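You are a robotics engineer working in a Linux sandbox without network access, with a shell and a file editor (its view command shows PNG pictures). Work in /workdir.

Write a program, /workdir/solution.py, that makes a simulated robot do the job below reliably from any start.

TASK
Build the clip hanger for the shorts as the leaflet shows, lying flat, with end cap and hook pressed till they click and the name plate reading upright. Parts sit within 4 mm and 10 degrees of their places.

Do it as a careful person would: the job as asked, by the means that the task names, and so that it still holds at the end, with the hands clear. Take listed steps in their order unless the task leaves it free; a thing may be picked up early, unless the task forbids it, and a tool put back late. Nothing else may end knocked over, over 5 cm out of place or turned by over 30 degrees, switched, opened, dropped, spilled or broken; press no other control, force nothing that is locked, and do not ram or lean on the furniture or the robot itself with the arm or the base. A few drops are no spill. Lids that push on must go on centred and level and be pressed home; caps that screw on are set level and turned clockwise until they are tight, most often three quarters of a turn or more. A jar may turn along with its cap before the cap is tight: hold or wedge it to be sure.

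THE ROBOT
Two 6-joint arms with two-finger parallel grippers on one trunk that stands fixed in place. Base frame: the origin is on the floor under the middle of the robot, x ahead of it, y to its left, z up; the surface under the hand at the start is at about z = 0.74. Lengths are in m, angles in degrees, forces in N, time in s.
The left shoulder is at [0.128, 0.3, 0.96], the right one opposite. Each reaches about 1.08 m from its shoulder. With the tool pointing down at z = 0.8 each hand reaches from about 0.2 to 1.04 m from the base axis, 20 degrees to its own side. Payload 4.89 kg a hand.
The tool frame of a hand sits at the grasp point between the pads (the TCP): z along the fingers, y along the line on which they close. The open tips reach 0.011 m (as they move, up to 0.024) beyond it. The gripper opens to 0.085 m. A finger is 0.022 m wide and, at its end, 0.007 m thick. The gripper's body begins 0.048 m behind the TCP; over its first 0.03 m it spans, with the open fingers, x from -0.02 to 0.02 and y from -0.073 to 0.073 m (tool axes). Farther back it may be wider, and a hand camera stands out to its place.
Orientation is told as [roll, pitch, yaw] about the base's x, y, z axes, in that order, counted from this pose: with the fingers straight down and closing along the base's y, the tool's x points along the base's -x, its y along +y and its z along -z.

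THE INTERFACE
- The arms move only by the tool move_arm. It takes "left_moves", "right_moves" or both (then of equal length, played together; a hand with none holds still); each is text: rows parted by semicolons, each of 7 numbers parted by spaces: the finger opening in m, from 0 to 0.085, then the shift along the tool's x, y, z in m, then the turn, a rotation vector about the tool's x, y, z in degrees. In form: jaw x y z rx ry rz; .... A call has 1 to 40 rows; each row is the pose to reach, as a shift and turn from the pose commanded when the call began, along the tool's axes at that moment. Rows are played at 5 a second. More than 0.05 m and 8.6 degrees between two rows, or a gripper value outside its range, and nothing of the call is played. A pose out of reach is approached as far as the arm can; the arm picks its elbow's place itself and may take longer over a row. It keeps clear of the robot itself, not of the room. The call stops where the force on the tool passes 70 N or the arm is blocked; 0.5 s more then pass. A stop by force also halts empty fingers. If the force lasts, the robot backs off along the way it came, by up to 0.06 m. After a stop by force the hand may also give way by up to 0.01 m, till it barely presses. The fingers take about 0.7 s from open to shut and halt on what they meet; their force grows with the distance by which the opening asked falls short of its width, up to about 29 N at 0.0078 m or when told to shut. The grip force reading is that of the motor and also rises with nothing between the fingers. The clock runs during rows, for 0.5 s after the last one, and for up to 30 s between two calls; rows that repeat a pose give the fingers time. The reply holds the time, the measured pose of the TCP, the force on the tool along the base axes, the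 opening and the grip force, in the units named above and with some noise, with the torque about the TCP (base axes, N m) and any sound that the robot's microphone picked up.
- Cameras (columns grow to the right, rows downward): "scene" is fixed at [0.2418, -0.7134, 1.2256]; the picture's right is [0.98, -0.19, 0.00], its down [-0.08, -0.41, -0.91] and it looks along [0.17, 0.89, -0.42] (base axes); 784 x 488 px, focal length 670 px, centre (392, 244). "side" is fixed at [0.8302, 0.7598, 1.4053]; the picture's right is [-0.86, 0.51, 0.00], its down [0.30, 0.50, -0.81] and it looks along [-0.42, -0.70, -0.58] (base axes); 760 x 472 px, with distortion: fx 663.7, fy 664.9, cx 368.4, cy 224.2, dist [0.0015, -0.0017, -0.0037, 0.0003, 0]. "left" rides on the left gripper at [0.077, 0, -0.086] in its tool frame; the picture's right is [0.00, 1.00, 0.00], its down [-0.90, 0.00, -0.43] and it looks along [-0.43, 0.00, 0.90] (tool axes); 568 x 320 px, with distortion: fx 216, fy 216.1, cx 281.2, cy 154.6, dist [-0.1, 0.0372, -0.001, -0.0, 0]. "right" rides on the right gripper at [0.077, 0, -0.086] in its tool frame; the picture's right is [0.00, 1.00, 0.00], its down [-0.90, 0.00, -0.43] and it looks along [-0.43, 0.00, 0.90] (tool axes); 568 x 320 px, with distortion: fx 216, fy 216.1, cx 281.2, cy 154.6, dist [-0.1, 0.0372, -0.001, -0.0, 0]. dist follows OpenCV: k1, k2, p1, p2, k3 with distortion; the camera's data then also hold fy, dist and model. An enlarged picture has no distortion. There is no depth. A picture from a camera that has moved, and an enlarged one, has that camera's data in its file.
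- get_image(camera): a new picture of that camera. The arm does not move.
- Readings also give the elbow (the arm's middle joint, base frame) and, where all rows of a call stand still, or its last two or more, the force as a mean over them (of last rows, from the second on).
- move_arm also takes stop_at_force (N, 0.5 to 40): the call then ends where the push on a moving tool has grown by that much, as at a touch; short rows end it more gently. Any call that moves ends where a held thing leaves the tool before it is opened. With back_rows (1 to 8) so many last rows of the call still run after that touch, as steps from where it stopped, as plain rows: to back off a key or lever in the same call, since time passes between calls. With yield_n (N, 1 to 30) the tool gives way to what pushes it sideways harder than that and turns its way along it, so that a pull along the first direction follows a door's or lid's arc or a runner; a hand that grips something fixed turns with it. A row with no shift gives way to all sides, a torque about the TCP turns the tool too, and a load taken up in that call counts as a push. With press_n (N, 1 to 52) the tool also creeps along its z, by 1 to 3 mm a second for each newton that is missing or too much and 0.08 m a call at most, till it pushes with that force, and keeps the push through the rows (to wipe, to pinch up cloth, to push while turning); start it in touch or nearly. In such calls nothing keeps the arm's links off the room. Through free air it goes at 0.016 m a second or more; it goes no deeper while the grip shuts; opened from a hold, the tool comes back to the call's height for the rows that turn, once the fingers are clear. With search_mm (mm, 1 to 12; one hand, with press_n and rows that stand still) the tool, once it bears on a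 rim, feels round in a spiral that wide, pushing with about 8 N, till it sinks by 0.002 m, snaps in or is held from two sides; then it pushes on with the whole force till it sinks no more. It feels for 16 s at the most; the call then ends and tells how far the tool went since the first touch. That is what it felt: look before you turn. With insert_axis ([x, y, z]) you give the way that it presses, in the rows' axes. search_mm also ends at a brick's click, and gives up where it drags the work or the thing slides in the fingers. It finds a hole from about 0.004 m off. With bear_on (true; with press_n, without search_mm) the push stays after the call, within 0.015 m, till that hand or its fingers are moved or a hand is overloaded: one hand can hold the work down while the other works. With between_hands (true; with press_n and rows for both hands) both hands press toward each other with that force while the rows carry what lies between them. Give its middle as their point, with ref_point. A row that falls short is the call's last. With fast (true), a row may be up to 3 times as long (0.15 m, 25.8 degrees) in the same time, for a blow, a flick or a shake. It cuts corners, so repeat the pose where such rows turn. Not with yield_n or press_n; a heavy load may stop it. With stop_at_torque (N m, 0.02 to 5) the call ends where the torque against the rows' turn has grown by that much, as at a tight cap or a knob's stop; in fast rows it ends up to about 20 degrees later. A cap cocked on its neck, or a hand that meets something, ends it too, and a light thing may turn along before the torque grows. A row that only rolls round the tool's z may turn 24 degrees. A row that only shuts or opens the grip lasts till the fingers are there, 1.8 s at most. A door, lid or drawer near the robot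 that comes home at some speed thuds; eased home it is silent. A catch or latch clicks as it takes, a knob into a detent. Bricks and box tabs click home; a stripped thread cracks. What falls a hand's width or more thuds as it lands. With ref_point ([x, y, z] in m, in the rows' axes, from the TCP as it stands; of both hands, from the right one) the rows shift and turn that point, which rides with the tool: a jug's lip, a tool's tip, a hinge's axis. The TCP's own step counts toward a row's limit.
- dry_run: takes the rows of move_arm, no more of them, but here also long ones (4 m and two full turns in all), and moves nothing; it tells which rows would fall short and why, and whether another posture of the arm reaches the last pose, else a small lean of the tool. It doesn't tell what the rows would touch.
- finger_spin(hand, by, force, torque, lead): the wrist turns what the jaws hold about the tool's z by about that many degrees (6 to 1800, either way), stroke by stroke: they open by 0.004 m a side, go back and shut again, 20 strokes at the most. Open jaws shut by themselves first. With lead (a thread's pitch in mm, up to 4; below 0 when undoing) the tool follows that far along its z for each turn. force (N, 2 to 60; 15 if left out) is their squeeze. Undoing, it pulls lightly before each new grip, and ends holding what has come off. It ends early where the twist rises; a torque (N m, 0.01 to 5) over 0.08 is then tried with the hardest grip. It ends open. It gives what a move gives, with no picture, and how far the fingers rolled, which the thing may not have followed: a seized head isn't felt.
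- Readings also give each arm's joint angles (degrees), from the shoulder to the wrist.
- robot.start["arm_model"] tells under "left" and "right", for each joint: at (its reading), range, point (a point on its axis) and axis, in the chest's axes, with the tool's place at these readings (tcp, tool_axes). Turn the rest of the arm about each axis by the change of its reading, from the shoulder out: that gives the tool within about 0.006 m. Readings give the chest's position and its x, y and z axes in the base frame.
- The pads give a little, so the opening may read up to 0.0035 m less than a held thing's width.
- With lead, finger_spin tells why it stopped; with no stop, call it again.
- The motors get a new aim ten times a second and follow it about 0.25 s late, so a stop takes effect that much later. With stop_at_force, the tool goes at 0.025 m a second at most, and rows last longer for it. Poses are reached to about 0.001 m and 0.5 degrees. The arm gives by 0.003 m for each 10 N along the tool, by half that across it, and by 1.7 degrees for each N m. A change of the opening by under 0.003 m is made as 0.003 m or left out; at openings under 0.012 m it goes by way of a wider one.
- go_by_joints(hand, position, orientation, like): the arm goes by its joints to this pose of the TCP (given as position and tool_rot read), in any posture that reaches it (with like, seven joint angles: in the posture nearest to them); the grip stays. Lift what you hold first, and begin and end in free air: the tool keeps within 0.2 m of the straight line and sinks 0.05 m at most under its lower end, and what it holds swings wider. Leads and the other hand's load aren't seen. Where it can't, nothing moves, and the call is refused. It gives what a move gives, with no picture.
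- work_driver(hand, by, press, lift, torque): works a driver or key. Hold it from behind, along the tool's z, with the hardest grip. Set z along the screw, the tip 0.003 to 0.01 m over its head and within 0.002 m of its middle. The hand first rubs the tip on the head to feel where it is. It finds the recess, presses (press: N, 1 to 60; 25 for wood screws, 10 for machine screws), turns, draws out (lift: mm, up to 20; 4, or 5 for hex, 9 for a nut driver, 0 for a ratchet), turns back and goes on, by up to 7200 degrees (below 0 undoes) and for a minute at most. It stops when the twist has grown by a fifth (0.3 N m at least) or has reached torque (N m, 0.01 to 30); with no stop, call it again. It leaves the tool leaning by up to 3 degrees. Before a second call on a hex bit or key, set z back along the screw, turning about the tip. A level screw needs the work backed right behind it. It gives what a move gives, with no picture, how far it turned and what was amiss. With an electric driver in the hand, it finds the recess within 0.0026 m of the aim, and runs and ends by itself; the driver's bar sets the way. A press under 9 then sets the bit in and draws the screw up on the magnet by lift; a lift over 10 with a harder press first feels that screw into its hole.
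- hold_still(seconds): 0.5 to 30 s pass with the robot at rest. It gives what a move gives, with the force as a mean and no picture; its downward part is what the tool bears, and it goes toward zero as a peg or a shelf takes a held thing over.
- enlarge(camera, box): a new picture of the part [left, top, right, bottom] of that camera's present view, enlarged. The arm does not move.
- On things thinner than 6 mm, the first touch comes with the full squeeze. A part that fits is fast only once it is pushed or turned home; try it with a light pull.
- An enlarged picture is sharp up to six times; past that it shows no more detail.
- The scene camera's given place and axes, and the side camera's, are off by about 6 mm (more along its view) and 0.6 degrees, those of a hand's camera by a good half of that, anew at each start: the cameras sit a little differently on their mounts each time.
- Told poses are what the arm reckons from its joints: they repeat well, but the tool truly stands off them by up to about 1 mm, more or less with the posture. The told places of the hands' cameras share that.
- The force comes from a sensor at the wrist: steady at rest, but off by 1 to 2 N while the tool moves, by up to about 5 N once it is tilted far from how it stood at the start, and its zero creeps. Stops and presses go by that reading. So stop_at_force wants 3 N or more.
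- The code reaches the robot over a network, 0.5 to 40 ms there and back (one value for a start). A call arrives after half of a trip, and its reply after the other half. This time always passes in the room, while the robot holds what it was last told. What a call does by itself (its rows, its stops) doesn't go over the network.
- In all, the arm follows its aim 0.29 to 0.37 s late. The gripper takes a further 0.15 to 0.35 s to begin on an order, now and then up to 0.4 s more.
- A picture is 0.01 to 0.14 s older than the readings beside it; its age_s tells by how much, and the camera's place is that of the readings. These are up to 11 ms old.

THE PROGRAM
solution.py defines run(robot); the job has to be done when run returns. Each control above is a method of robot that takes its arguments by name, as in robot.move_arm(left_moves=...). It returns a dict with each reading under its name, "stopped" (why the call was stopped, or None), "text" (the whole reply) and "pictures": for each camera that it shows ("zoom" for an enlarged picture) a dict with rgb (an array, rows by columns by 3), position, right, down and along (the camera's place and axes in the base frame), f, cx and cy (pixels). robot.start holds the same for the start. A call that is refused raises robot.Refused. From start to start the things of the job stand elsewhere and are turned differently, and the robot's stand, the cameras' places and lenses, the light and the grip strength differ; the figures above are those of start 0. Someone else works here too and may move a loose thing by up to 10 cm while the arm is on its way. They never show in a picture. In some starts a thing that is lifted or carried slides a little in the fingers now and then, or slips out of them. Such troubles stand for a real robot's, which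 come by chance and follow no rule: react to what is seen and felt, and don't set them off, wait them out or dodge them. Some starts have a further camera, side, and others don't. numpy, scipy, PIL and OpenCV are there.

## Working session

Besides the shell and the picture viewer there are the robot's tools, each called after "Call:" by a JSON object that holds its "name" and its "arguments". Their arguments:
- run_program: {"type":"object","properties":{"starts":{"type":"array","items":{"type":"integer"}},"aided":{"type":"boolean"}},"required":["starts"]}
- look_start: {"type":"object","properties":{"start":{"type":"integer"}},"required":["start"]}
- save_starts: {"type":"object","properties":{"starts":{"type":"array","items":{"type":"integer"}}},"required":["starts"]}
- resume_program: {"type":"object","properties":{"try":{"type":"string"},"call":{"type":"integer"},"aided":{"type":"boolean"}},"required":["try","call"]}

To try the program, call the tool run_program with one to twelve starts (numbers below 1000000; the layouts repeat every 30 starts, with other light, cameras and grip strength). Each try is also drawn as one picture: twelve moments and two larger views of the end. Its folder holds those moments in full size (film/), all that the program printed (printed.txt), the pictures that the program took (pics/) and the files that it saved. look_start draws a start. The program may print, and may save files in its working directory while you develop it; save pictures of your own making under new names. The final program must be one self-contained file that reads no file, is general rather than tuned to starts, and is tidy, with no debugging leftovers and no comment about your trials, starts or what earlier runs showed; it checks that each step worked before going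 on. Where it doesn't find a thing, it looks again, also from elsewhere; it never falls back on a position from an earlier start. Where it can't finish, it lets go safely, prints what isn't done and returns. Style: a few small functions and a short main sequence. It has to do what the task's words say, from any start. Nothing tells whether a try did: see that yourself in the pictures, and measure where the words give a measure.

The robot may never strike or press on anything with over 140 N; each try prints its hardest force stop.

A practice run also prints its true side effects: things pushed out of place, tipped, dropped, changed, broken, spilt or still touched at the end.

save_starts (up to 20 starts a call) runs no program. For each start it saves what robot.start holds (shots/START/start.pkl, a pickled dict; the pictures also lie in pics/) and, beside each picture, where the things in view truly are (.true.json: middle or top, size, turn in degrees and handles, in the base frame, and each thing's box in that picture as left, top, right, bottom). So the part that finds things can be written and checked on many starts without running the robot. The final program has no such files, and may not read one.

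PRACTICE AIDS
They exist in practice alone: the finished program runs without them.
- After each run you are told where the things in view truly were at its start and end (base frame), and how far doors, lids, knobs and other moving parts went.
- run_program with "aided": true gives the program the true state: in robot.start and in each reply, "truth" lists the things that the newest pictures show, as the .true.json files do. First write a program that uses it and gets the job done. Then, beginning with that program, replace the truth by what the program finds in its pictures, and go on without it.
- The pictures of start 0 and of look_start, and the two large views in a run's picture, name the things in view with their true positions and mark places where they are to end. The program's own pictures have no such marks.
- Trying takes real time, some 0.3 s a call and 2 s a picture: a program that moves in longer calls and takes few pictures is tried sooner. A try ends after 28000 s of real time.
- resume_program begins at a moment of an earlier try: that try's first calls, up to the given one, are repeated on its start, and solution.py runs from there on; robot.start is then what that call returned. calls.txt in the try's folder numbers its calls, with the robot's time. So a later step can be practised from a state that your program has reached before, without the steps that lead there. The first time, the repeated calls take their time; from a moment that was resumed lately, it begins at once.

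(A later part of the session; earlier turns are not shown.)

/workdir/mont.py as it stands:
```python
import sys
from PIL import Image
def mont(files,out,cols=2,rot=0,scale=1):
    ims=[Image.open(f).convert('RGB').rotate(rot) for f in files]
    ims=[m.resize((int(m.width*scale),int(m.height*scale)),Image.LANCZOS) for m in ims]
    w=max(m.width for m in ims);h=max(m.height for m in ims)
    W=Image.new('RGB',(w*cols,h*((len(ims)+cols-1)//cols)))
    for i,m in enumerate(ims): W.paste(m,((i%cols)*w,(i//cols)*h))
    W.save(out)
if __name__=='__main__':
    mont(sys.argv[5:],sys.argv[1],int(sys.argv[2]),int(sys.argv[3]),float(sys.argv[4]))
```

```bash
cd /workdir; d=runs/005_start0; head -c 3000 $d/printed.txt; ls $d; head -c 2500 $d/calls.txt;  python3 mont.py pics/m.png 3 180 1.0 $(ls $d/{legR,sleeveR,head,cube,neck,hookhole,clipside,clipend,cap,tip,hooktip,hook}.png 2>/dev/null)
```

```text
[ 0.4        -0.09513859  0.80874517]
legR 5.28 times; it has an f, cx and cy of its own
[ 0.317      -0.03861641  0.82008558]
sleeveR 5.28 times; it has an f, cx and cy of its own
[ 0.262      -0.12213859  0.81374517]
head 5.28 times; it has an f, cx and cy of its own
[ 0.38786141 -0.16        0.80874517]
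cube 5.27 times; it has an f, cx and cy of its own
[0.51461661 0.07565943 0.81683305]
neck 5.27 times; it has an f, cx and cy of its own
[0.51641816 0.07534177 0.80660734]
hookhole 5.28 times; it has an f, cx and cy of its own
[0.34734645 0.28015692 0.80660734]
clipside 4.82 times; it has an f, cx and cy of its own
[0.39101966 0.22906036 0.8263296 ]
clipend 4.87 times; it has an f, cx and cy of its own
[0.322      0.3031743  0.80560734]
cap 5.28 times; it has an f, cx and cy of its own
[0.25683326 0.22       0.80974305]
tip 4.92 times; it has an f, cx and cy of its own
[0.49       0.31483326 0.80674305]
hooktip 4.83 times; it has an f, cx and cy of its own
[0.53       0.21485856 0.85298242]
hook 5.18 times; it has an f, cx and cy of its own
0.085 stopped in row 17 (right hand): the force on the tool changed by as much as was asked; the commanded pose now lies on the row's line, as far along as the tool got [0.5513, -0.0971, 0.7567] [0.1, -0.7, 0.6] 0.0851
[0.5513, -0.0971, 0.7568] [0.2, -0.7, 0.2]
0.05 stopped in row 9 (right hand): the force on the tool changed by as much as was asked; the commanded pose now lies on the row's line, as far along as the tool got [0.5499, -0.1, 0.7667] [0.6, -0.8, 0.5] 0.0505
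[0.5499, -0.0999, 0.7667] [0.6, -0.6, 0.3]
0.03 stopped in row 8 (right hand): the force on the tool changed by as much as was asked; the commanded pose now lies on the row's line, as far along as the tool got [0.5499, -0.1, 0.7693] [0.3, -0.2, 0.5] 0.0304
[0.5499, -0.1, 0.7693] [0.4, -0.5, 0.5]
0.022 stopped in row 8 (right hand): the force on the tool changed by as much as was asked; the commanded pose now lies on the row's line, as far along as the tool got [0.5503, -0.1002, 0.7699] [0.7, -0.5, 0.2] 0.0224
[0.5503, -0.1002, 0.7699] [0.7, -0.3, -0.4]
0.016 stopped in row 8 (right hand): the force on the tool changed by as much as was asked; the commanded pose now lies on the row's line, as far along as the tool got [0.5504, -0.1, 0.7699] [1.0, 0.3, 0.7] 0.0165
[0.5504, -0.1, 0.7699] [0.8, 0.3, 0.3]
0.008 stopped in row 8 (right hand): the force on the tool changed by as much as was asked; the commanded pose now lies on the row's line, as far along as the tool got [0.5493, -0.0996, 0.77] [0.0, 0.0, 1.1] 0.0089
[0.5493, -0.0996, 0.77] [0.4, -0.3, 0.1]
0.0 stopped in row 8 (right hand): the force on the tool changed by as much as was asked; the commanded pose now lies on the row's line, as far along as the tool got [0.55, -0.0997, 0.7699] [0.8, 0.3, 0.2] 0.0
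[0.55, -0.0997, 0.7699] [0.3, 0.3, 0.0]
t: 111.6
left_position: [0.5495, 0.4741, 1.0091]
left_tool_rot: [-2.7, 12.5, -6.1]
left_force: [-0.1, -0.7, 0.6]
left_mean force: [-0.35, -0.44, 0.calls.txt
cap.pkl
cap.png
clipend.pkl
clipend.png
clipside.pkl
clipside.png
cube.pkl
cube.png
film
film.png
fing0.pkl
fing0.png
fing16.pkl
fing16.png
fing22.pkl
fing22.png
fing30.pkl
fing30.png
fing50.pkl
fing50.png
fing8.pkl
fing8.png
fing85.pkl
fing85.png
head.pkl
head.png
hook.pkl
hook.png
hookhole.pkl
hookhole.png
hooktip.pkl
hooktip.png
legR.pkl
legR.png
neck.pkl
neck.png
pics
printed.txt
sleeveR.pkl
sleeveR.png
solution.py
tip.pkl
tip.png
1 1.9 s move_arm
2 3.2 s move_arm
3 6.7 s move_arm
4 6.8 s get_image
5 6.8 s enlarge
6 8.7 s move_arm
7 10.5 s move_arm
8 10.6 s get_image
9 10.6 s enlarge
10 12.4 s move_arm
11 13.9 s move_arm
12 14.0 s get_image
13 14.0 s enlarge
14 15.8 s move_arm
15 19.3 s move_arm
16 19.4 s get_image
17 19.4 s enlarge
18 21.2 s move_arm
19 26.8 s move_arm
20 26.8 s get_image
21 26.8 s enlarge
22 28.6 s move_arm
23 30.3 s move_arm
24 30.4 s get_image
25 30.4 s enlarge
26 36.0 s move_arm
27 37.9 s move_arm
28 39.6 s move_arm
29 39.6 s get_image
30 39.7 s enlarge
31 41.5 s move_arm
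32 45.0 s move_arm
33 45.0 s get_image
34 45.0 s enlarge
35 46.9 s move_arm
36 48.8 s move_arm
37 48.8 s get_image
38 48.8 s enlarge
39 50.7 s move_arm
40 54.2 s move_arm
41 54.2 s get_image
42 54.2 s enlarge
43 56.1 s move_arm
44 59.6 s move_arm
45 59.6 s get_image
46 59.6 s enlarge
47 61.5 s move_arm
48 63.2 s move_arm
49 63.2 s get_image
50 63.2 s enlarge
51 66.8 s move_arm
52 69.3 s move_arm
53 73.3 s move_arm
54 74.3 s hold_still
55 75.6 s move_arm
56 75.7 s get_image
57 77.5 s move_arm
58 79.9 s move_arm
59 81.0 s hold_still
60 82.2 s move_arm
61 82.3 s get_image
62 84.1 s move_arm
63 86.2 s move_arm
64 87.3 s hold_still
65 88.6 s move_arm
66 88.6 s get_image
67 90.2 s move_arm
68 92.3 s move_arm
69 93.3 s hold_still
70 94.6 s move_arm
71 94.6 s get_image
72 96.2 s move_arm
73 98.3 s move_arm
74 99.3 s hold_still
75 100.6 s move_arm
76 100.6 s get_image
77 102.5 s move_arm
78 104.5 s move_arm
79 105.5 s hold_still
80 106.8 s move_arm
81 106.9 s get_image
82 108.5 s move_arm
83 110.6 s move_arm
84 111.6 s hold_still
85 112.9 s move_arm
86 112.9 s get_image
```

View /workdir/pics/m.png

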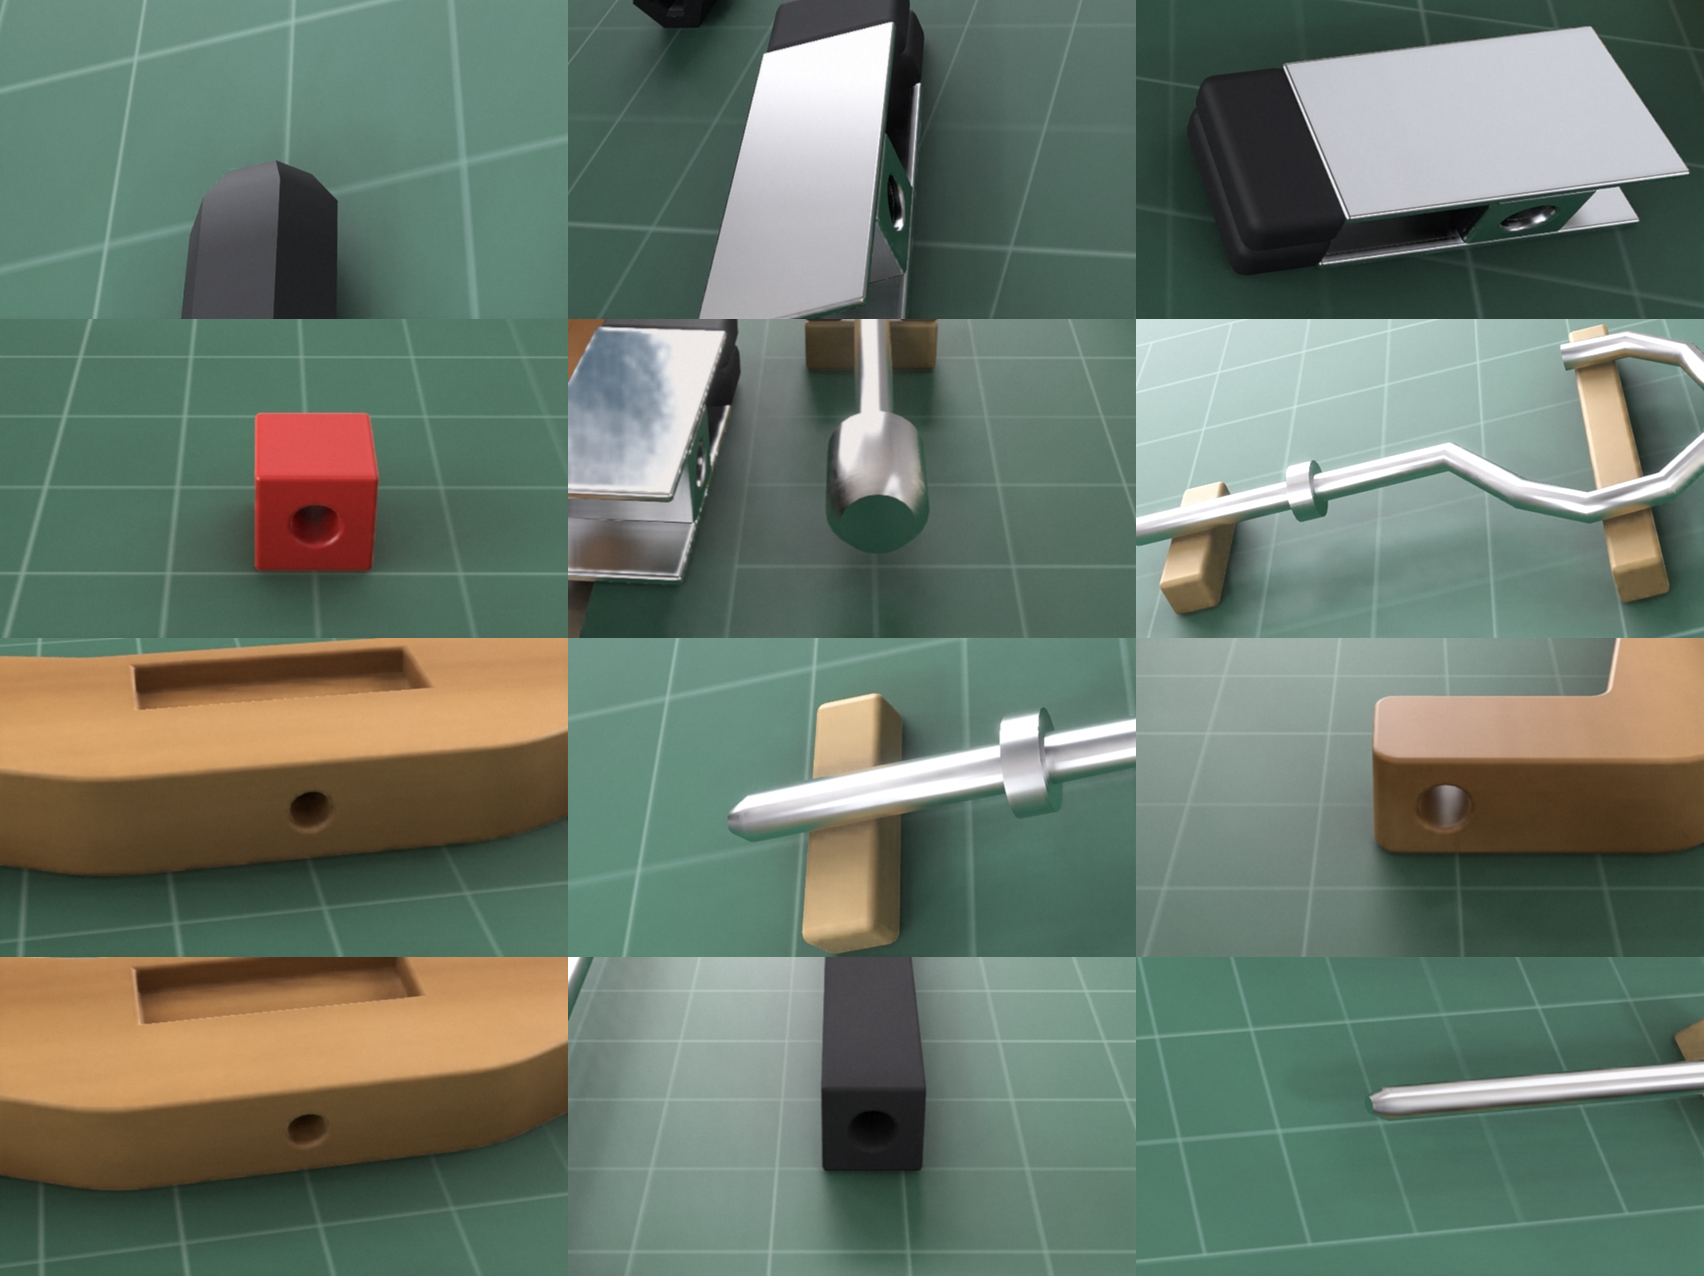

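View /workdir/runs/005_start0/film.png

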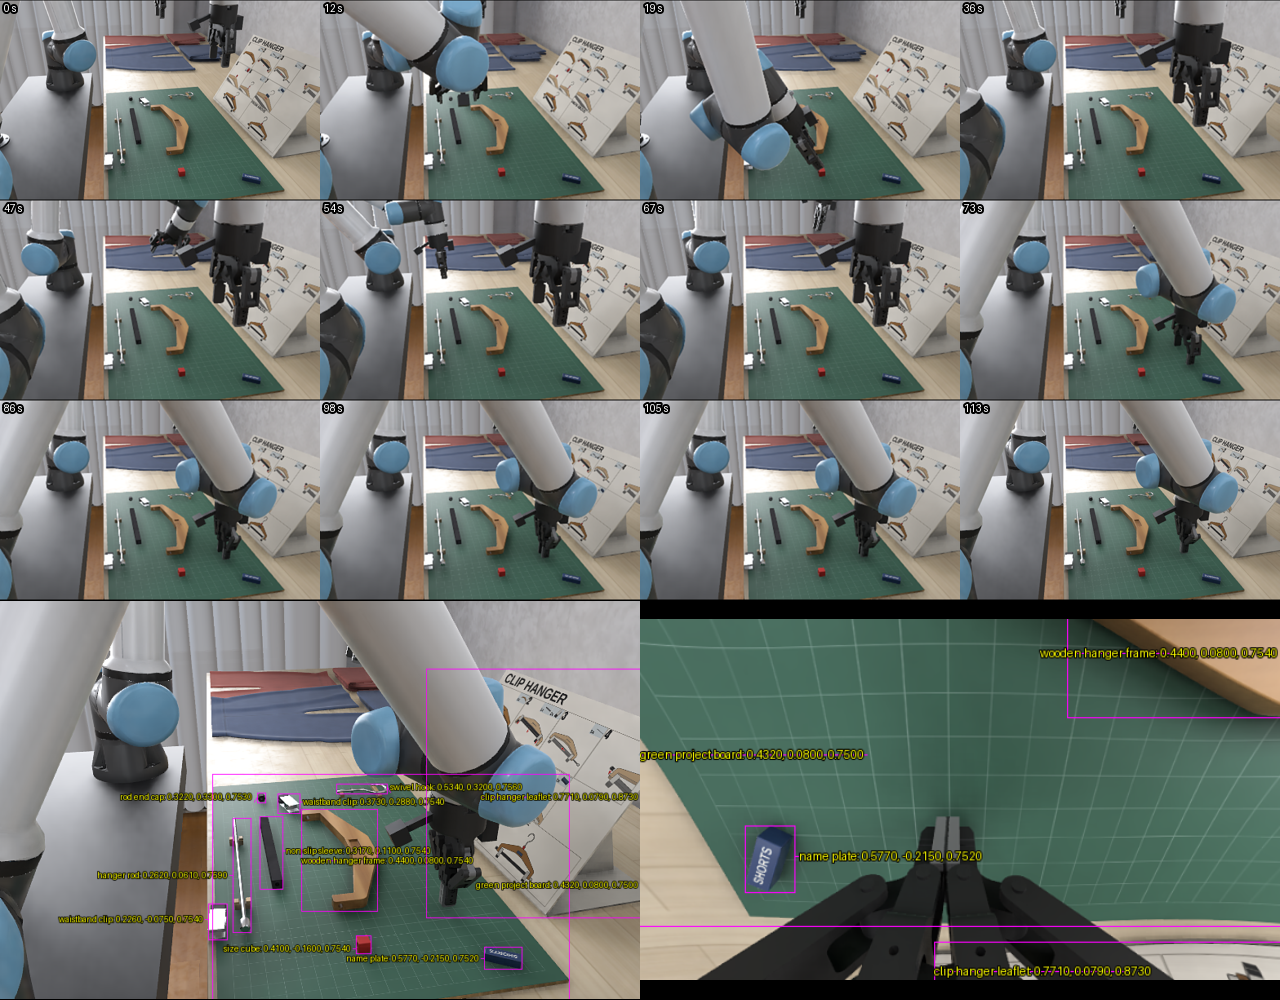

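```bash
cd /workdir; cat > lib0.py <<'EOF'
import numpy as np, pickle, json
from PIL import Image
from scipy.spatial.transform import Rotation as Rot
R0 = np.diag([-1.,1.,-1.])
def rpy(r,p,y): return Rot.from_euler('xyz',[r,p,y],degrees=True).as_matrix()@R0
class Arm:
    def __init__(s, robot, name):
        s.robot=robot; s.name=name; s.jaw=0.085; s.note(robot.start)
    def note(s,r):
        s.r=r; s.p=np.array(r[s.name+'_position'],float); s.R=rpy(*r[s.name+'_tool_rot']); return r
    def rows(s,p,R,jaw,step=0.045):
        d=s.R.T@(p-s.p); rv=Rot.from_matrix(s.R.T@R).as_rotvec(degrees=True)
        n=int(max(1,np.ceil(np.linalg.norm(d)/step),np.ceil(np.linalg.norm(rv)/8)))
        rows=[[jaw,*(d*k/n),*(rv*k/n)] for k in list(range(1,n+1))+[n,n]]
        return {s.name+'_moves':';'.join(' '.join('%.5f'%v for v in row) for row in rows)}
    def go(s,p,R=None,jaw=None,step=0.045,**kw):
        p=np.array(p,float); R=s.R if R is None else R; s.jaw=s.jaw if jaw is None else jaw
        r=s.note(s.robot.move_arm(**s.rows(p,R,s.jaw,step),**kw))
        s.err=(np.round((s.p-p)*1000,1), np.round(Rot.from_matrix(s.R@R.T).as_rotvec(degrees=True),2))
        return r
def save(r,name,cam='zoom',A=None):
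    pic=dict(r['pictures'][cam])
    if A: pic['tcp']=A.p; pic['R']=A.R; pic['joints']=A.r[A.name+'_joint angles']
    Image.fromarray(pic['rgb']).save(name+'.png')
    pickle.dump(pic,open(name+'.pkl','wb'))
def aim(A,P,yaw,pitch,dist):
    R=Rot.from_euler('z',yaw,degrees=True).as_matrix()@rpy(0,pitch,0)
    al=R@np.array([-0.43,0,0.903]); cam=np.array(P)-dist*al
    p=cam-R@np.array([0.077,0,-0.086])
    assert p[2]>0.795,p
    r=A.go(p,R); e=A.err; r=A.go(p,R); print(A.name,np.round(p,3),yaw,pitch,e,A.err,r['stopped'])
EOF
cat lib0.py > solution.py; cat >> solution.py <<'EOF'
def run(robot):
    R=Arm(robot,'right'); L=Arm(robot,'left')
    F=np.array([0.44,0.08,0])
    def shot(A,name,z=2):
        w=284/z;h=160/z
        r=robot.enlarge(camera=A.name,box=[int(281-w),int(max(0,130-h)),int(281+w),int(max(0,130-h)+2*h)]); save(r,name,A=A); return r
    for A,sg in ((R,1),(L,-1)):
        A.go([0.5,0.08-sg*0.1,0.95])
        k=0
        for yaw,pitch,dist in [(0,0,.17),(0,0,.27),(0,20,.17),(0,-20,.17),(-60,0,.17),(-110,0,.17),(-30,0,.2),(45,0,.17),(90,0,.17),(135,0,.17),(175,0,.17),(90,0,.22),(0,0,.17)]:
            aim(A,[0.55,0.08-sg*0.1,0.746],sg*yaw,pitch,dist)
            r=shot(A,f'cal_{A.name}{k}',1.5); k+=1
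        print(r.keys(), r['text'], {k:v for k,v in r['pictures']['zoom'].items() if k!='rgb'})
        A.go([0.45,-sg*0.45,1.0],rpy(0,0,0))
    for n,P,yaw,d,z in [('legR',[0.42,-0.06,.762],0,.15,2),('mid',[0.47,0.08,.762],0,.15,2),('shR',[0.45,0.0,.762],0,.15,2),('whole',[0.44,0.08,.762],0,.25,1.5),('cube',[0.41,-0.16,.762],0,.15,3),('plate',[0.577,-0.215,.758],59,.15,3),('slv',[0.317,0.11,.762],0,.22,1.5),('rodh',[0.262,-0.07,.759],0,.15,2),('rodh2',[0.262,-0.07,.759],90,.15,1.5),('rodt',[0.262,0.19,.759],0,.15,2),('clip',[0.373,0.288,.762],17,.15,3),('legL',[0.42,0.22,.762],0,.15,2),('cap',[0.322,0.33,.759],0,.15,3),('hook',[0.534,0.32,.756],0,.15,1.5)]:
        aim(R,P,yaw,20 if P[0]>0.3 else 10,d+0.02); shot(R,'n_'+n,z)
    aim(R,[0.373,0.288,.754],17,-35,0.16); shot(R,'n_clipside',3)
    R.go([0.45,0.2,0.9],rpy(0,0,0))
    aim(R,[0.322,0.33,.753],90,-35,0.17); shot(R,'n_capside',4)
    R.go([0.45,0.0,0.9],rpy(0,0,0))
    aim(R,[0.40,-0.073,.754],90,-35,0.16); shot(R,'n_legside',4)
EOF
```

```text
(no output)
```

Call:
{"name": "run_program", "arguments": {"starts": [0]}}

```text
start 0: the program ran to its end; ended at 185 s after 135 calls; force stops 0; side effects: none; picture: runs/006_start0/film.png
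truly, at the start (base frame, m): waistband clip middle [0.373, 0.288, 0.754], turned -163.0 degrees; waistband clip middle [0.226, -0.075, 0.754], turned 176.0 degrees; non-slip sleeve middle [0.317, 0.11, 0.754], turned 178.0 degrees; hanger rod middle [0.262, 0.06, 0.759], turned -180.0 degrees; size cube middle [0.41, -0.16, 0.754], turned -90.0 degrees; name plate middle [0.577, -0.215, 0.752], turned 149.0 degrees; rod end cap middle [0.322, 0.33, 0.753], turned 90.0 degrees; swivel hook middle [0.534, 0.32, 0.756], turned -90.0 degrees; wooden hanger frame middle [0.44, 0.08, 0.754], turned -90.0 degrees; clip hanger leaflet middle [0.771, 0.079, 0.873], turned -87.0 degrees; green project board middle [0.432, 0.08, 0.75], turned -90.0 degrees
truly, at the end (base frame, m): waistband clip middle [0.373, 0.288, 0.754], turned -163.0 degrees; waistband clip middle [0.226, -0.075, 0.754], turned 176.0 degrees; non-slip sleeve middle [0.317, 0.11, 0.754], turned 178.0 degrees; hanger rod middle [0.262, 0.06, 0.759], turned -180.0 degrees; size cube middle [0.41, -0.16, 0.754], turned -90.0 degrees; name plate middle [0.577, -0.215, 0.752], turned 149.0 degrees; rod end cap middle [0.322, 0.33, 0.753], turned 90.0 degrees; swivel hook middle [0.534, 0.32, 0.756], turned -90.0 degrees; green project board middle [0.432, 0.08, 0.75], turned -90.0 degrees; wooden hanger frame middle [0.44, 0.08, 0.754], turned -90.0 degrees; clip hanger leaflet middle [0.771, 0.079, 0.873], turned -87.0 degrees
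19,  0.2 ,  0.07])) (array([ 0.1,  0. , -0. ]), array([ 0.38,  0.1 , -0.44])) None
right [0.497 0.08  0.824] 0 20 (array([-1.1,  0.3, -0.6]), array([-0.09,  0.2 ,  0.03])) (array([ 0. , -0.3,  0.5]), array([-0.19, -0.3 ,  0.07])) None
right [0.477 0.    0.824] 0 20 (array([ 0.9, -0.4, -0.2]), array([0.38, 0.  , 0.06])) (array([-0.2,  0.1, -0.3]), array([-0.09,  0.1 ,  0.03])) None
right [0.457 0.08  0.924] 0 20 (array([-0.9,  0. ,  0. ]), array([-0.09,  0.  ,  0.03])) (array([ 0.6,  0.9, -0.3]), array([-0.09,  0.  ,  0.03])) None
right [ 0.437 -0.16   0.824] 0 20 (array([-0.1, -0.5,  0.5]), array([-0.09,  0.  ,  0.03])) (array([-0.1, -0.4, -0.5]), array([-0.09,  0.  ,  0.03])) None
right [ 0.591 -0.192  0.82 ] 59 20 (array([-0.2,  0.6,  0.4]), array([-0.05, -0.08, -0.17])) (array([ 0.3, -0. , -0.2]), array([-0.05, -0.08, -0.17])) None
right [0.337 0.11  0.894] 0 20 (array([-1.6, -1.7,  2. ]), array([ 0.28, -0.1 ,  0.1 ])) (array([ 0.5, -0.1,  0.1]), array([0.28, 0.  , 0.1 ])) None
right [ 0.278 -0.07   0.825] 0 10 (array([-0.8,  0.1,  1.2]), array([-0.3 ,  0.3 , -0.05])) (array([ 0.5, -0.1, -0. ]), array([ 0.1 , -0.3 , -0.02])) None
right [ 0.262 -0.054  0.825] 90 10 (array([-0.1, -0.4, -0.4]), array([-0.  ,  0.2 ,  0.07])) (array([ 0. , -0.4, -0.3]), array([-0.  ,  0.2 , -0.03])) None
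right [0.278 0.19  0.825] 0 10 (array([-0.6,  0.2,  0.5]), array([ 0. , -0.2,  0.2])) (array([0.3, 0. , 0.3]), array([-0. , -0.2, -0.3])) None
right [0.399 0.296 0.824] 17 20 (array([-0.6,  0.8, -0.8]), array([0.06, 0.12, 0.27])) (array([ 0.1, -0.3,  0.1]), array([ 0.06,  0.12, -0.23])) None
right [0.447 0.22  0.824] 0 20 (array([0.1, 0.1, 0.4]), array([-0.09, -0.3 ,  0.23])) (array([0.1, 0.1, 0.3]), array([ 0. ,  0.2, -0.2])) None
right [0.349 0.33  0.821] 0 20 (array([-0.5,  0.2, -0.5]), array([-0.09,  0.1 ,  0.23])) (array([ 0.3,  0. , -0.1]), array([-0.09,  0.1 ,  0.13])) None
right [0.561 0.32  0.818] 0 20 (array([-39.7,  -0.9,   1.1]), array([ 0.47, -0.5 , -0.37])) (array([-36.5,  -1.5,   0.6]), array([ 0.47, -0.5 , -0.37])) None
right [0.347 0.28  0.807] 17 -35 (array([6.7, 1.3, 0.9]), array([-0.28,  2.11, -0.48])) (array([6.8, 1.4, 0.8]), array([-0.36,  2.08, -0.53])) None
right [0.322 0.294 0.811] 90 -35 (array([-0.1, -0.9, -0.5]), array([-0.4 ,  0.25,  0.47])) (array([-0.2,  0.2,  0.5]), array([ 0.  , -0.33, -0.03])) None
right [ 0.4   -0.1    0.807] 90 -35 (array([0.6, 0.9, 0.2]), array([0.1, 0. , 0. ])) (array([ 0.2, -0.8, -0.7]), array([ 0. ,  0. , -0.1])) None
```

```bash
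cd /workdir; d=runs/006_start0; cat $d/printed.txt | sed 's/array//g' | head -48;  python3 mont.py pics/m.png 3 0 1.0 $d/n_*.png; python3 mont.py pics/m2.png 4 0 0.8 $d/cal_right*.png
```

```text
right [ 0.554 -0.02   0.814] 0 0 (([0.2, 0. , 0.2]), ([0., 0., 0.])) (([0.1, 0.1, 0.3]), ([ 0. , -0.1,  0. ])) None
right [ 0.511 -0.02   0.904] 0 0 (([-0.1, -0.1, -0. ]), ([0., 0., 0.])) (([ 0. , -0.1, -0.1]), ([0., 0., 0.])) None
right [ 0.577 -0.02   0.808] 0 20 (([ 0. ,  0. , -0.6]), ([-0.19,  0.2 ,  0.17])) (([-0.1,  0.5,  0.2]), ([ 0.38, -0.  , -0.34])) None
right [ 0.531 -0.02   0.811] 0 -20 (([ 0.4, -0.6,  0.5]), ([0.09, 0.2 , 0.03])) (([-0.4,  0.6,  0.1]), ([ 0. , -0.3,  0. ])) None
right [ 0.552 -0.023  0.814] -60 0 (([ 0.6, -0.2, -0.1]), ([-0.32,  0.16,  0.1 ])) (([-0.5, -0. , -0.2]), ([0.09, 0.05, 0.1 ])) None
right [ 0.549 -0.024  0.814] -110 0 (([ 0. , -0. , -0.1]), ([ 0.09, -0.03,  0.2 ])) (([ 0. , -0. , -0.1]), ([ 0.09, -0.03, -0.3 ])) None
right [ 0.542 -0.016  0.841] -30 0 (([-0.2,  0.3,  0. ]), ([-0.29, -0.3 , -0.1 ])) (([-0.2, -0.1, -0.2]), ([-0.21,  0.24,  0.4 ])) None
right [ 0.553 -0.017  0.814] 45 0 (([ 0.1, -0.3,  0.5]), ([ 0.21,  0.21, -0.1 ])) (([ 0. , -0.2, -0.2]), ([ 0.07, -0.35, -0.1 ])) None
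right [ 0.55  -0.016  0.814] 90 0 (([-0.1,  0.3, -0.1]), ([ 0.2, -0.1, -0.2])) (([-0.1,  0.4, -0.1]), ([-0.3, -0. ,  0.3])) None
right [ 0.547 -0.017  0.814] 135 0 (([ 0.1, -0.5,  0.5]), ([0.07, 0.21, 0.  ])) (([ 0.3,  0.1, -0.2]), ([0.07, 0.21, 0.  ])) None
right [ 0.546 -0.02   0.814] 175 0 (([ 0.2, -0.2, -0.4]), ([ 0.1 , -0.01, -0.2 ])) (([-0.3,  0.3,  0.3]), ([ 0.1 , -0.01, -0.3 ])) None
right [ 0.55  -0.038  0.859] 90 0 (([-0.3,  0.3,  0.7]), ([-0.2, -0.1,  0.5])) (([-0.2,  0.4, -0.4]), ([-0.2, -0.1,  0. ])) None
right [ 0.554 -0.02   0.814] 0 0 (([ 0.3, -0.5, -0.4]), ([0.2, 0. , 0. ])) (([0.4, 0.3, 0.4]), ([0.2, 0. , 0. ])) None
dict_keys(['stopped', 'text', '1.40 times; it has an f, cx and cy of its own', 'pictures']) 1.40 times; it has an f, cx and cy of its own {'position': ([ 0.4772, -0.0201,  0.9001]), 'right': ([-0.001 ,  1.    ,  0.0042]), 'down': ([ 9.023e-01, -9.000e-04,  4.311e-01]), 'along': ([ 0.4311,  0.0042, -0.9023]), 'f': 302.4, 'cx': 284.9, 'cy': 196.7, 'age_s': 0.042}
left [0.554 0.18  0.814] 0 0 (([ 0.1,  0.3, -0.3]), ([ 0. ,  0.1, -0.1])) (([ 0.2,  0.2, -0.1]), ([ 0. ,  0. , -0.1])) None
left [0.511 0.18  0.904] 0 0 (([-0.2,  0. , -0. ]), ([ 0. ,  0. , -0.1])) (([-0.2,  0. , -0. ]), ([0. , 0. , 0.4])) None
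left [0.577 0.18  0.808] 0 20 (([-0.1, -0.6,  0.1]), ([ 0.19, -0.2 , -0.07])) (([ 0. , -0.5,  0.2]), ([-0.19,  0.3 , -0.03])) None
left [0.531 0.18  0.811] 0 -20 (([0.6, 0.1, 0. ]), ([ 0.09, -0.2 , -0.17])) (([-0.5,  0.4,  0. ]), ([ 0.09, -0.2 ,  0.33])) None
left [0.552 0.183 0.814] 60 0 (([ 0. ,  0. , -0.3]), ([-0.4 ,  0.11, -0.1 ])) (([ 0. , -0.1, -0.3]), ([ 0.09, -0.05, -0.1 ])) None
left [0.549 0.184 0.814] 110 0 (([0.1, 0.2, 0.5]), ([0.09, 0.03, 0.2 ])) (([0.1, 0.2, 0.5]), ([ 0.09,  0.03, -0.3 ])) None
left [0.542 0.176 0.841] 30 0 (([-0. , -0.5, -0.9]), ([0.04, 0.14, 0.2 ])) (([ 0.1, -0.2,  0. ]), ([0.04, 0.14, 0.3 ])) None
left [0.553 0.177 0.814] -45 0 (([-0.5,  0.3, -0.1]), ([-0.21, -0.21, -0.5 ])) (([ 0.7, -0. ,  0.1]), ([-0.14,  0.28,  0.1 ])) None
left [0.55  0.176 0.814] -90 0 (([-0.3,  0.2,  0.3]), ([ 0.1, -0.1,  0.3])) (([-0.3,  0.2,  0.3]), ([ 0.1, -0.1, -0.2])) None
left [0.547 0.177 0.814] -135 0 (([ 0.2, -0.6, -0.3]), ([ 0.07, -0.07, -0.  ])) (([ 0.4,  0.6, -0.2]), ([ 0.07, -0.07, -0.  ])) None
left [0.546 0.18  0.814] -175 0 (([ 0.1, -0.9, -0. ]), ([ 0.01, -0.1 ,  0.  ])) (([-0.7,  0.3,  0.1]), ([ 0.01, -0.1 ,  0.  ])) None
left [0.55  0.198 0.859] -90 0 (([0.4, 0. , 0.2]), ([-0.3,  0.5, -0.3])) (([0.3, 0. , 0.2]), ([ 0.1, -0.1,  0.2])) None
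left [0.554 0.18  0.814] 0 0 (([ 0.3,  0.3, -0.8]), ([ 0. , -0.1,  0. ])) (([0.4, 0.1, 0.3]), ([ 0. , -0.1,  0. ])) None
dict_keys(['stopped', 'text', '1.40 times; it has an f, cx and cy of its own', 'pictures']) 1.40 times; it has an f, cx and cy of its own {'position': ([0.4775, 0.1787, 0.9   ]), 'right': ([-0.0015,  1.    ,  0.0017]), 'down': ([9.018e-01, 7.000e-04, 4.319e-01]), 'along': ([ 0.4319,  0.0022, -0.9018]), 'f': 302.4, 'cx': 284.9, 'cy': 196.7, 'age_s': 0.025}
right [ 0.447 -0.06   0.824] 0 20 (([ 0.2,  0.2, -0.1]), ([-0.19,  0.2 ,  0.07])) (([ 0.1,  0. , -0. ]), ([ 0.38,  0.1 , -0.44])) None
right [0.497 0.08  0.824] 0 20 (([-1.1,  0.3, -0.6]), ([-0.09,  0.2 ,  0.03])) (([ 0. , -0.3,  0.5]), ([-0.19, -0.3 ,  0.07])) None
right [0.477 0.    0.824] 0 20 (([ 0.9, -0.4, -0.2]), ([0.38, 0.  , 0.06])) (([-0.2,  0.1, -0.3]), ([-0.09,  0.1 ,  0.03])) None
right [0.457 0.08  0.924] 0 20 (([-0.9,  0. ,  0. ]), ([-0.09,  0.  ,  0.03])) (([ 0.6,  0.9, -0.3]), ([-0.09,  0.  ,  0.03])) None
right [ 0.437 -0.16   0.824] 0 20 (([-0.1, -0.5,  0.5]), ([-0.09,  0.  ,  0.03])) (([-0.1, -0.4, -0.5]), ([-0.09,  0.  ,  0.03])) None
right [ 0.591 -0.192  0.82 ] 59 20 (([-0.2,  0.6,  0.4]), ([-0.05, -0.08, -0.17])) (([ 0.3, -0. , -0.2]), ([-0.05, -0.08, -0.17])) None
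right [0.337 0.11  0.894] 0 20 (([-1.6, -1.7,  2. ]), ([ 0.28, -0.1 ,  0.1 ])) (([ 0.5, -0.1,  0.1]), ([0.28, 0.  , 0.1 ])) None
right [ 0.278 -0.07   0.825] 0 10 (([-0.8,  0.1,  1.2]), ([-0.3 ,  0.3 , -0.05])) (([ 0.5, -0.1, -0. ]), ([ 0.1 , -0.3 , -0.02])) None
right [ 0.262 -0.054  0.825] 90 10 (([-0.1, -0.4, -0.4]), ([-0.  ,  0.2 ,  0.07])) (([ 0. , -0.4, -0.3]), ([-0.  ,  0.2 , -0.03])) None
right [0.278 0.19  0.825] 0 10 (([-0.6,  0.2,  0.5]), ([ 0. , -0.2,  0.2])) (([0.3, 0. , 0.3]), ([-0. , -0.2, -0.3])) None
right [0.399 0.296 0.824] 17 20 (([-0.6,  0.8, -0.8]), ([0.06, 0.12, 0.27])) (([ 0.1, -0.3,  0.1]), ([ 0.06,  0.12, -0.23])) None
right [0.447 0.22  0.824] 0 20 (([0.1, 0.1, 0.4]), ([-0.09, -0.3 ,  0.23])) (([0.1, 0.1, 0.3]), ([ 0. ,  0.2, -0.2])) None
right [0.349 0.33  0.821] 0 20 (([-0.5,  0.2, -0.5]), ([-0.09,  0.1 ,  0.23])) (([ 0.3,  0. , -0.1]), ([-0.09,  0.1 ,  0.13])) None
right [0.561 0.32  0.818] 0 20 (([-39.7,  -0.9,   1.1]), ([ 0.47, -0.5 , -0.37])) (([-36.5,  -1.5,   0.6]), ([ 0.47, -0.5 , -0.37])) None
right [0.347 0.28  0.807] 17 -35 (([6.7, 1.3, 0.9]), ([-0.28,  2.11, -0.48])) (([6.8, 1.4, 0.8]), ([-0.36,  2.08, -0.53])) None
right [0.322 0.294 0.811] 90 -35 (([-0.1, -0.9, -0.5]), ([-0.4 ,  0.25,  0.47])) (([-0.2,  0.2,  0.5]), ([ 0.  , -0.33, -0.03])) None
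right [ 0.4   -0.1    0.807] 90 -35 (([0.6, 0.9, 0.2]), ([0.1, 0. , 0. ])) (([ 0.2, -0.8, -0.7]), ([ 0. ,  0. , -0.1])) None
```

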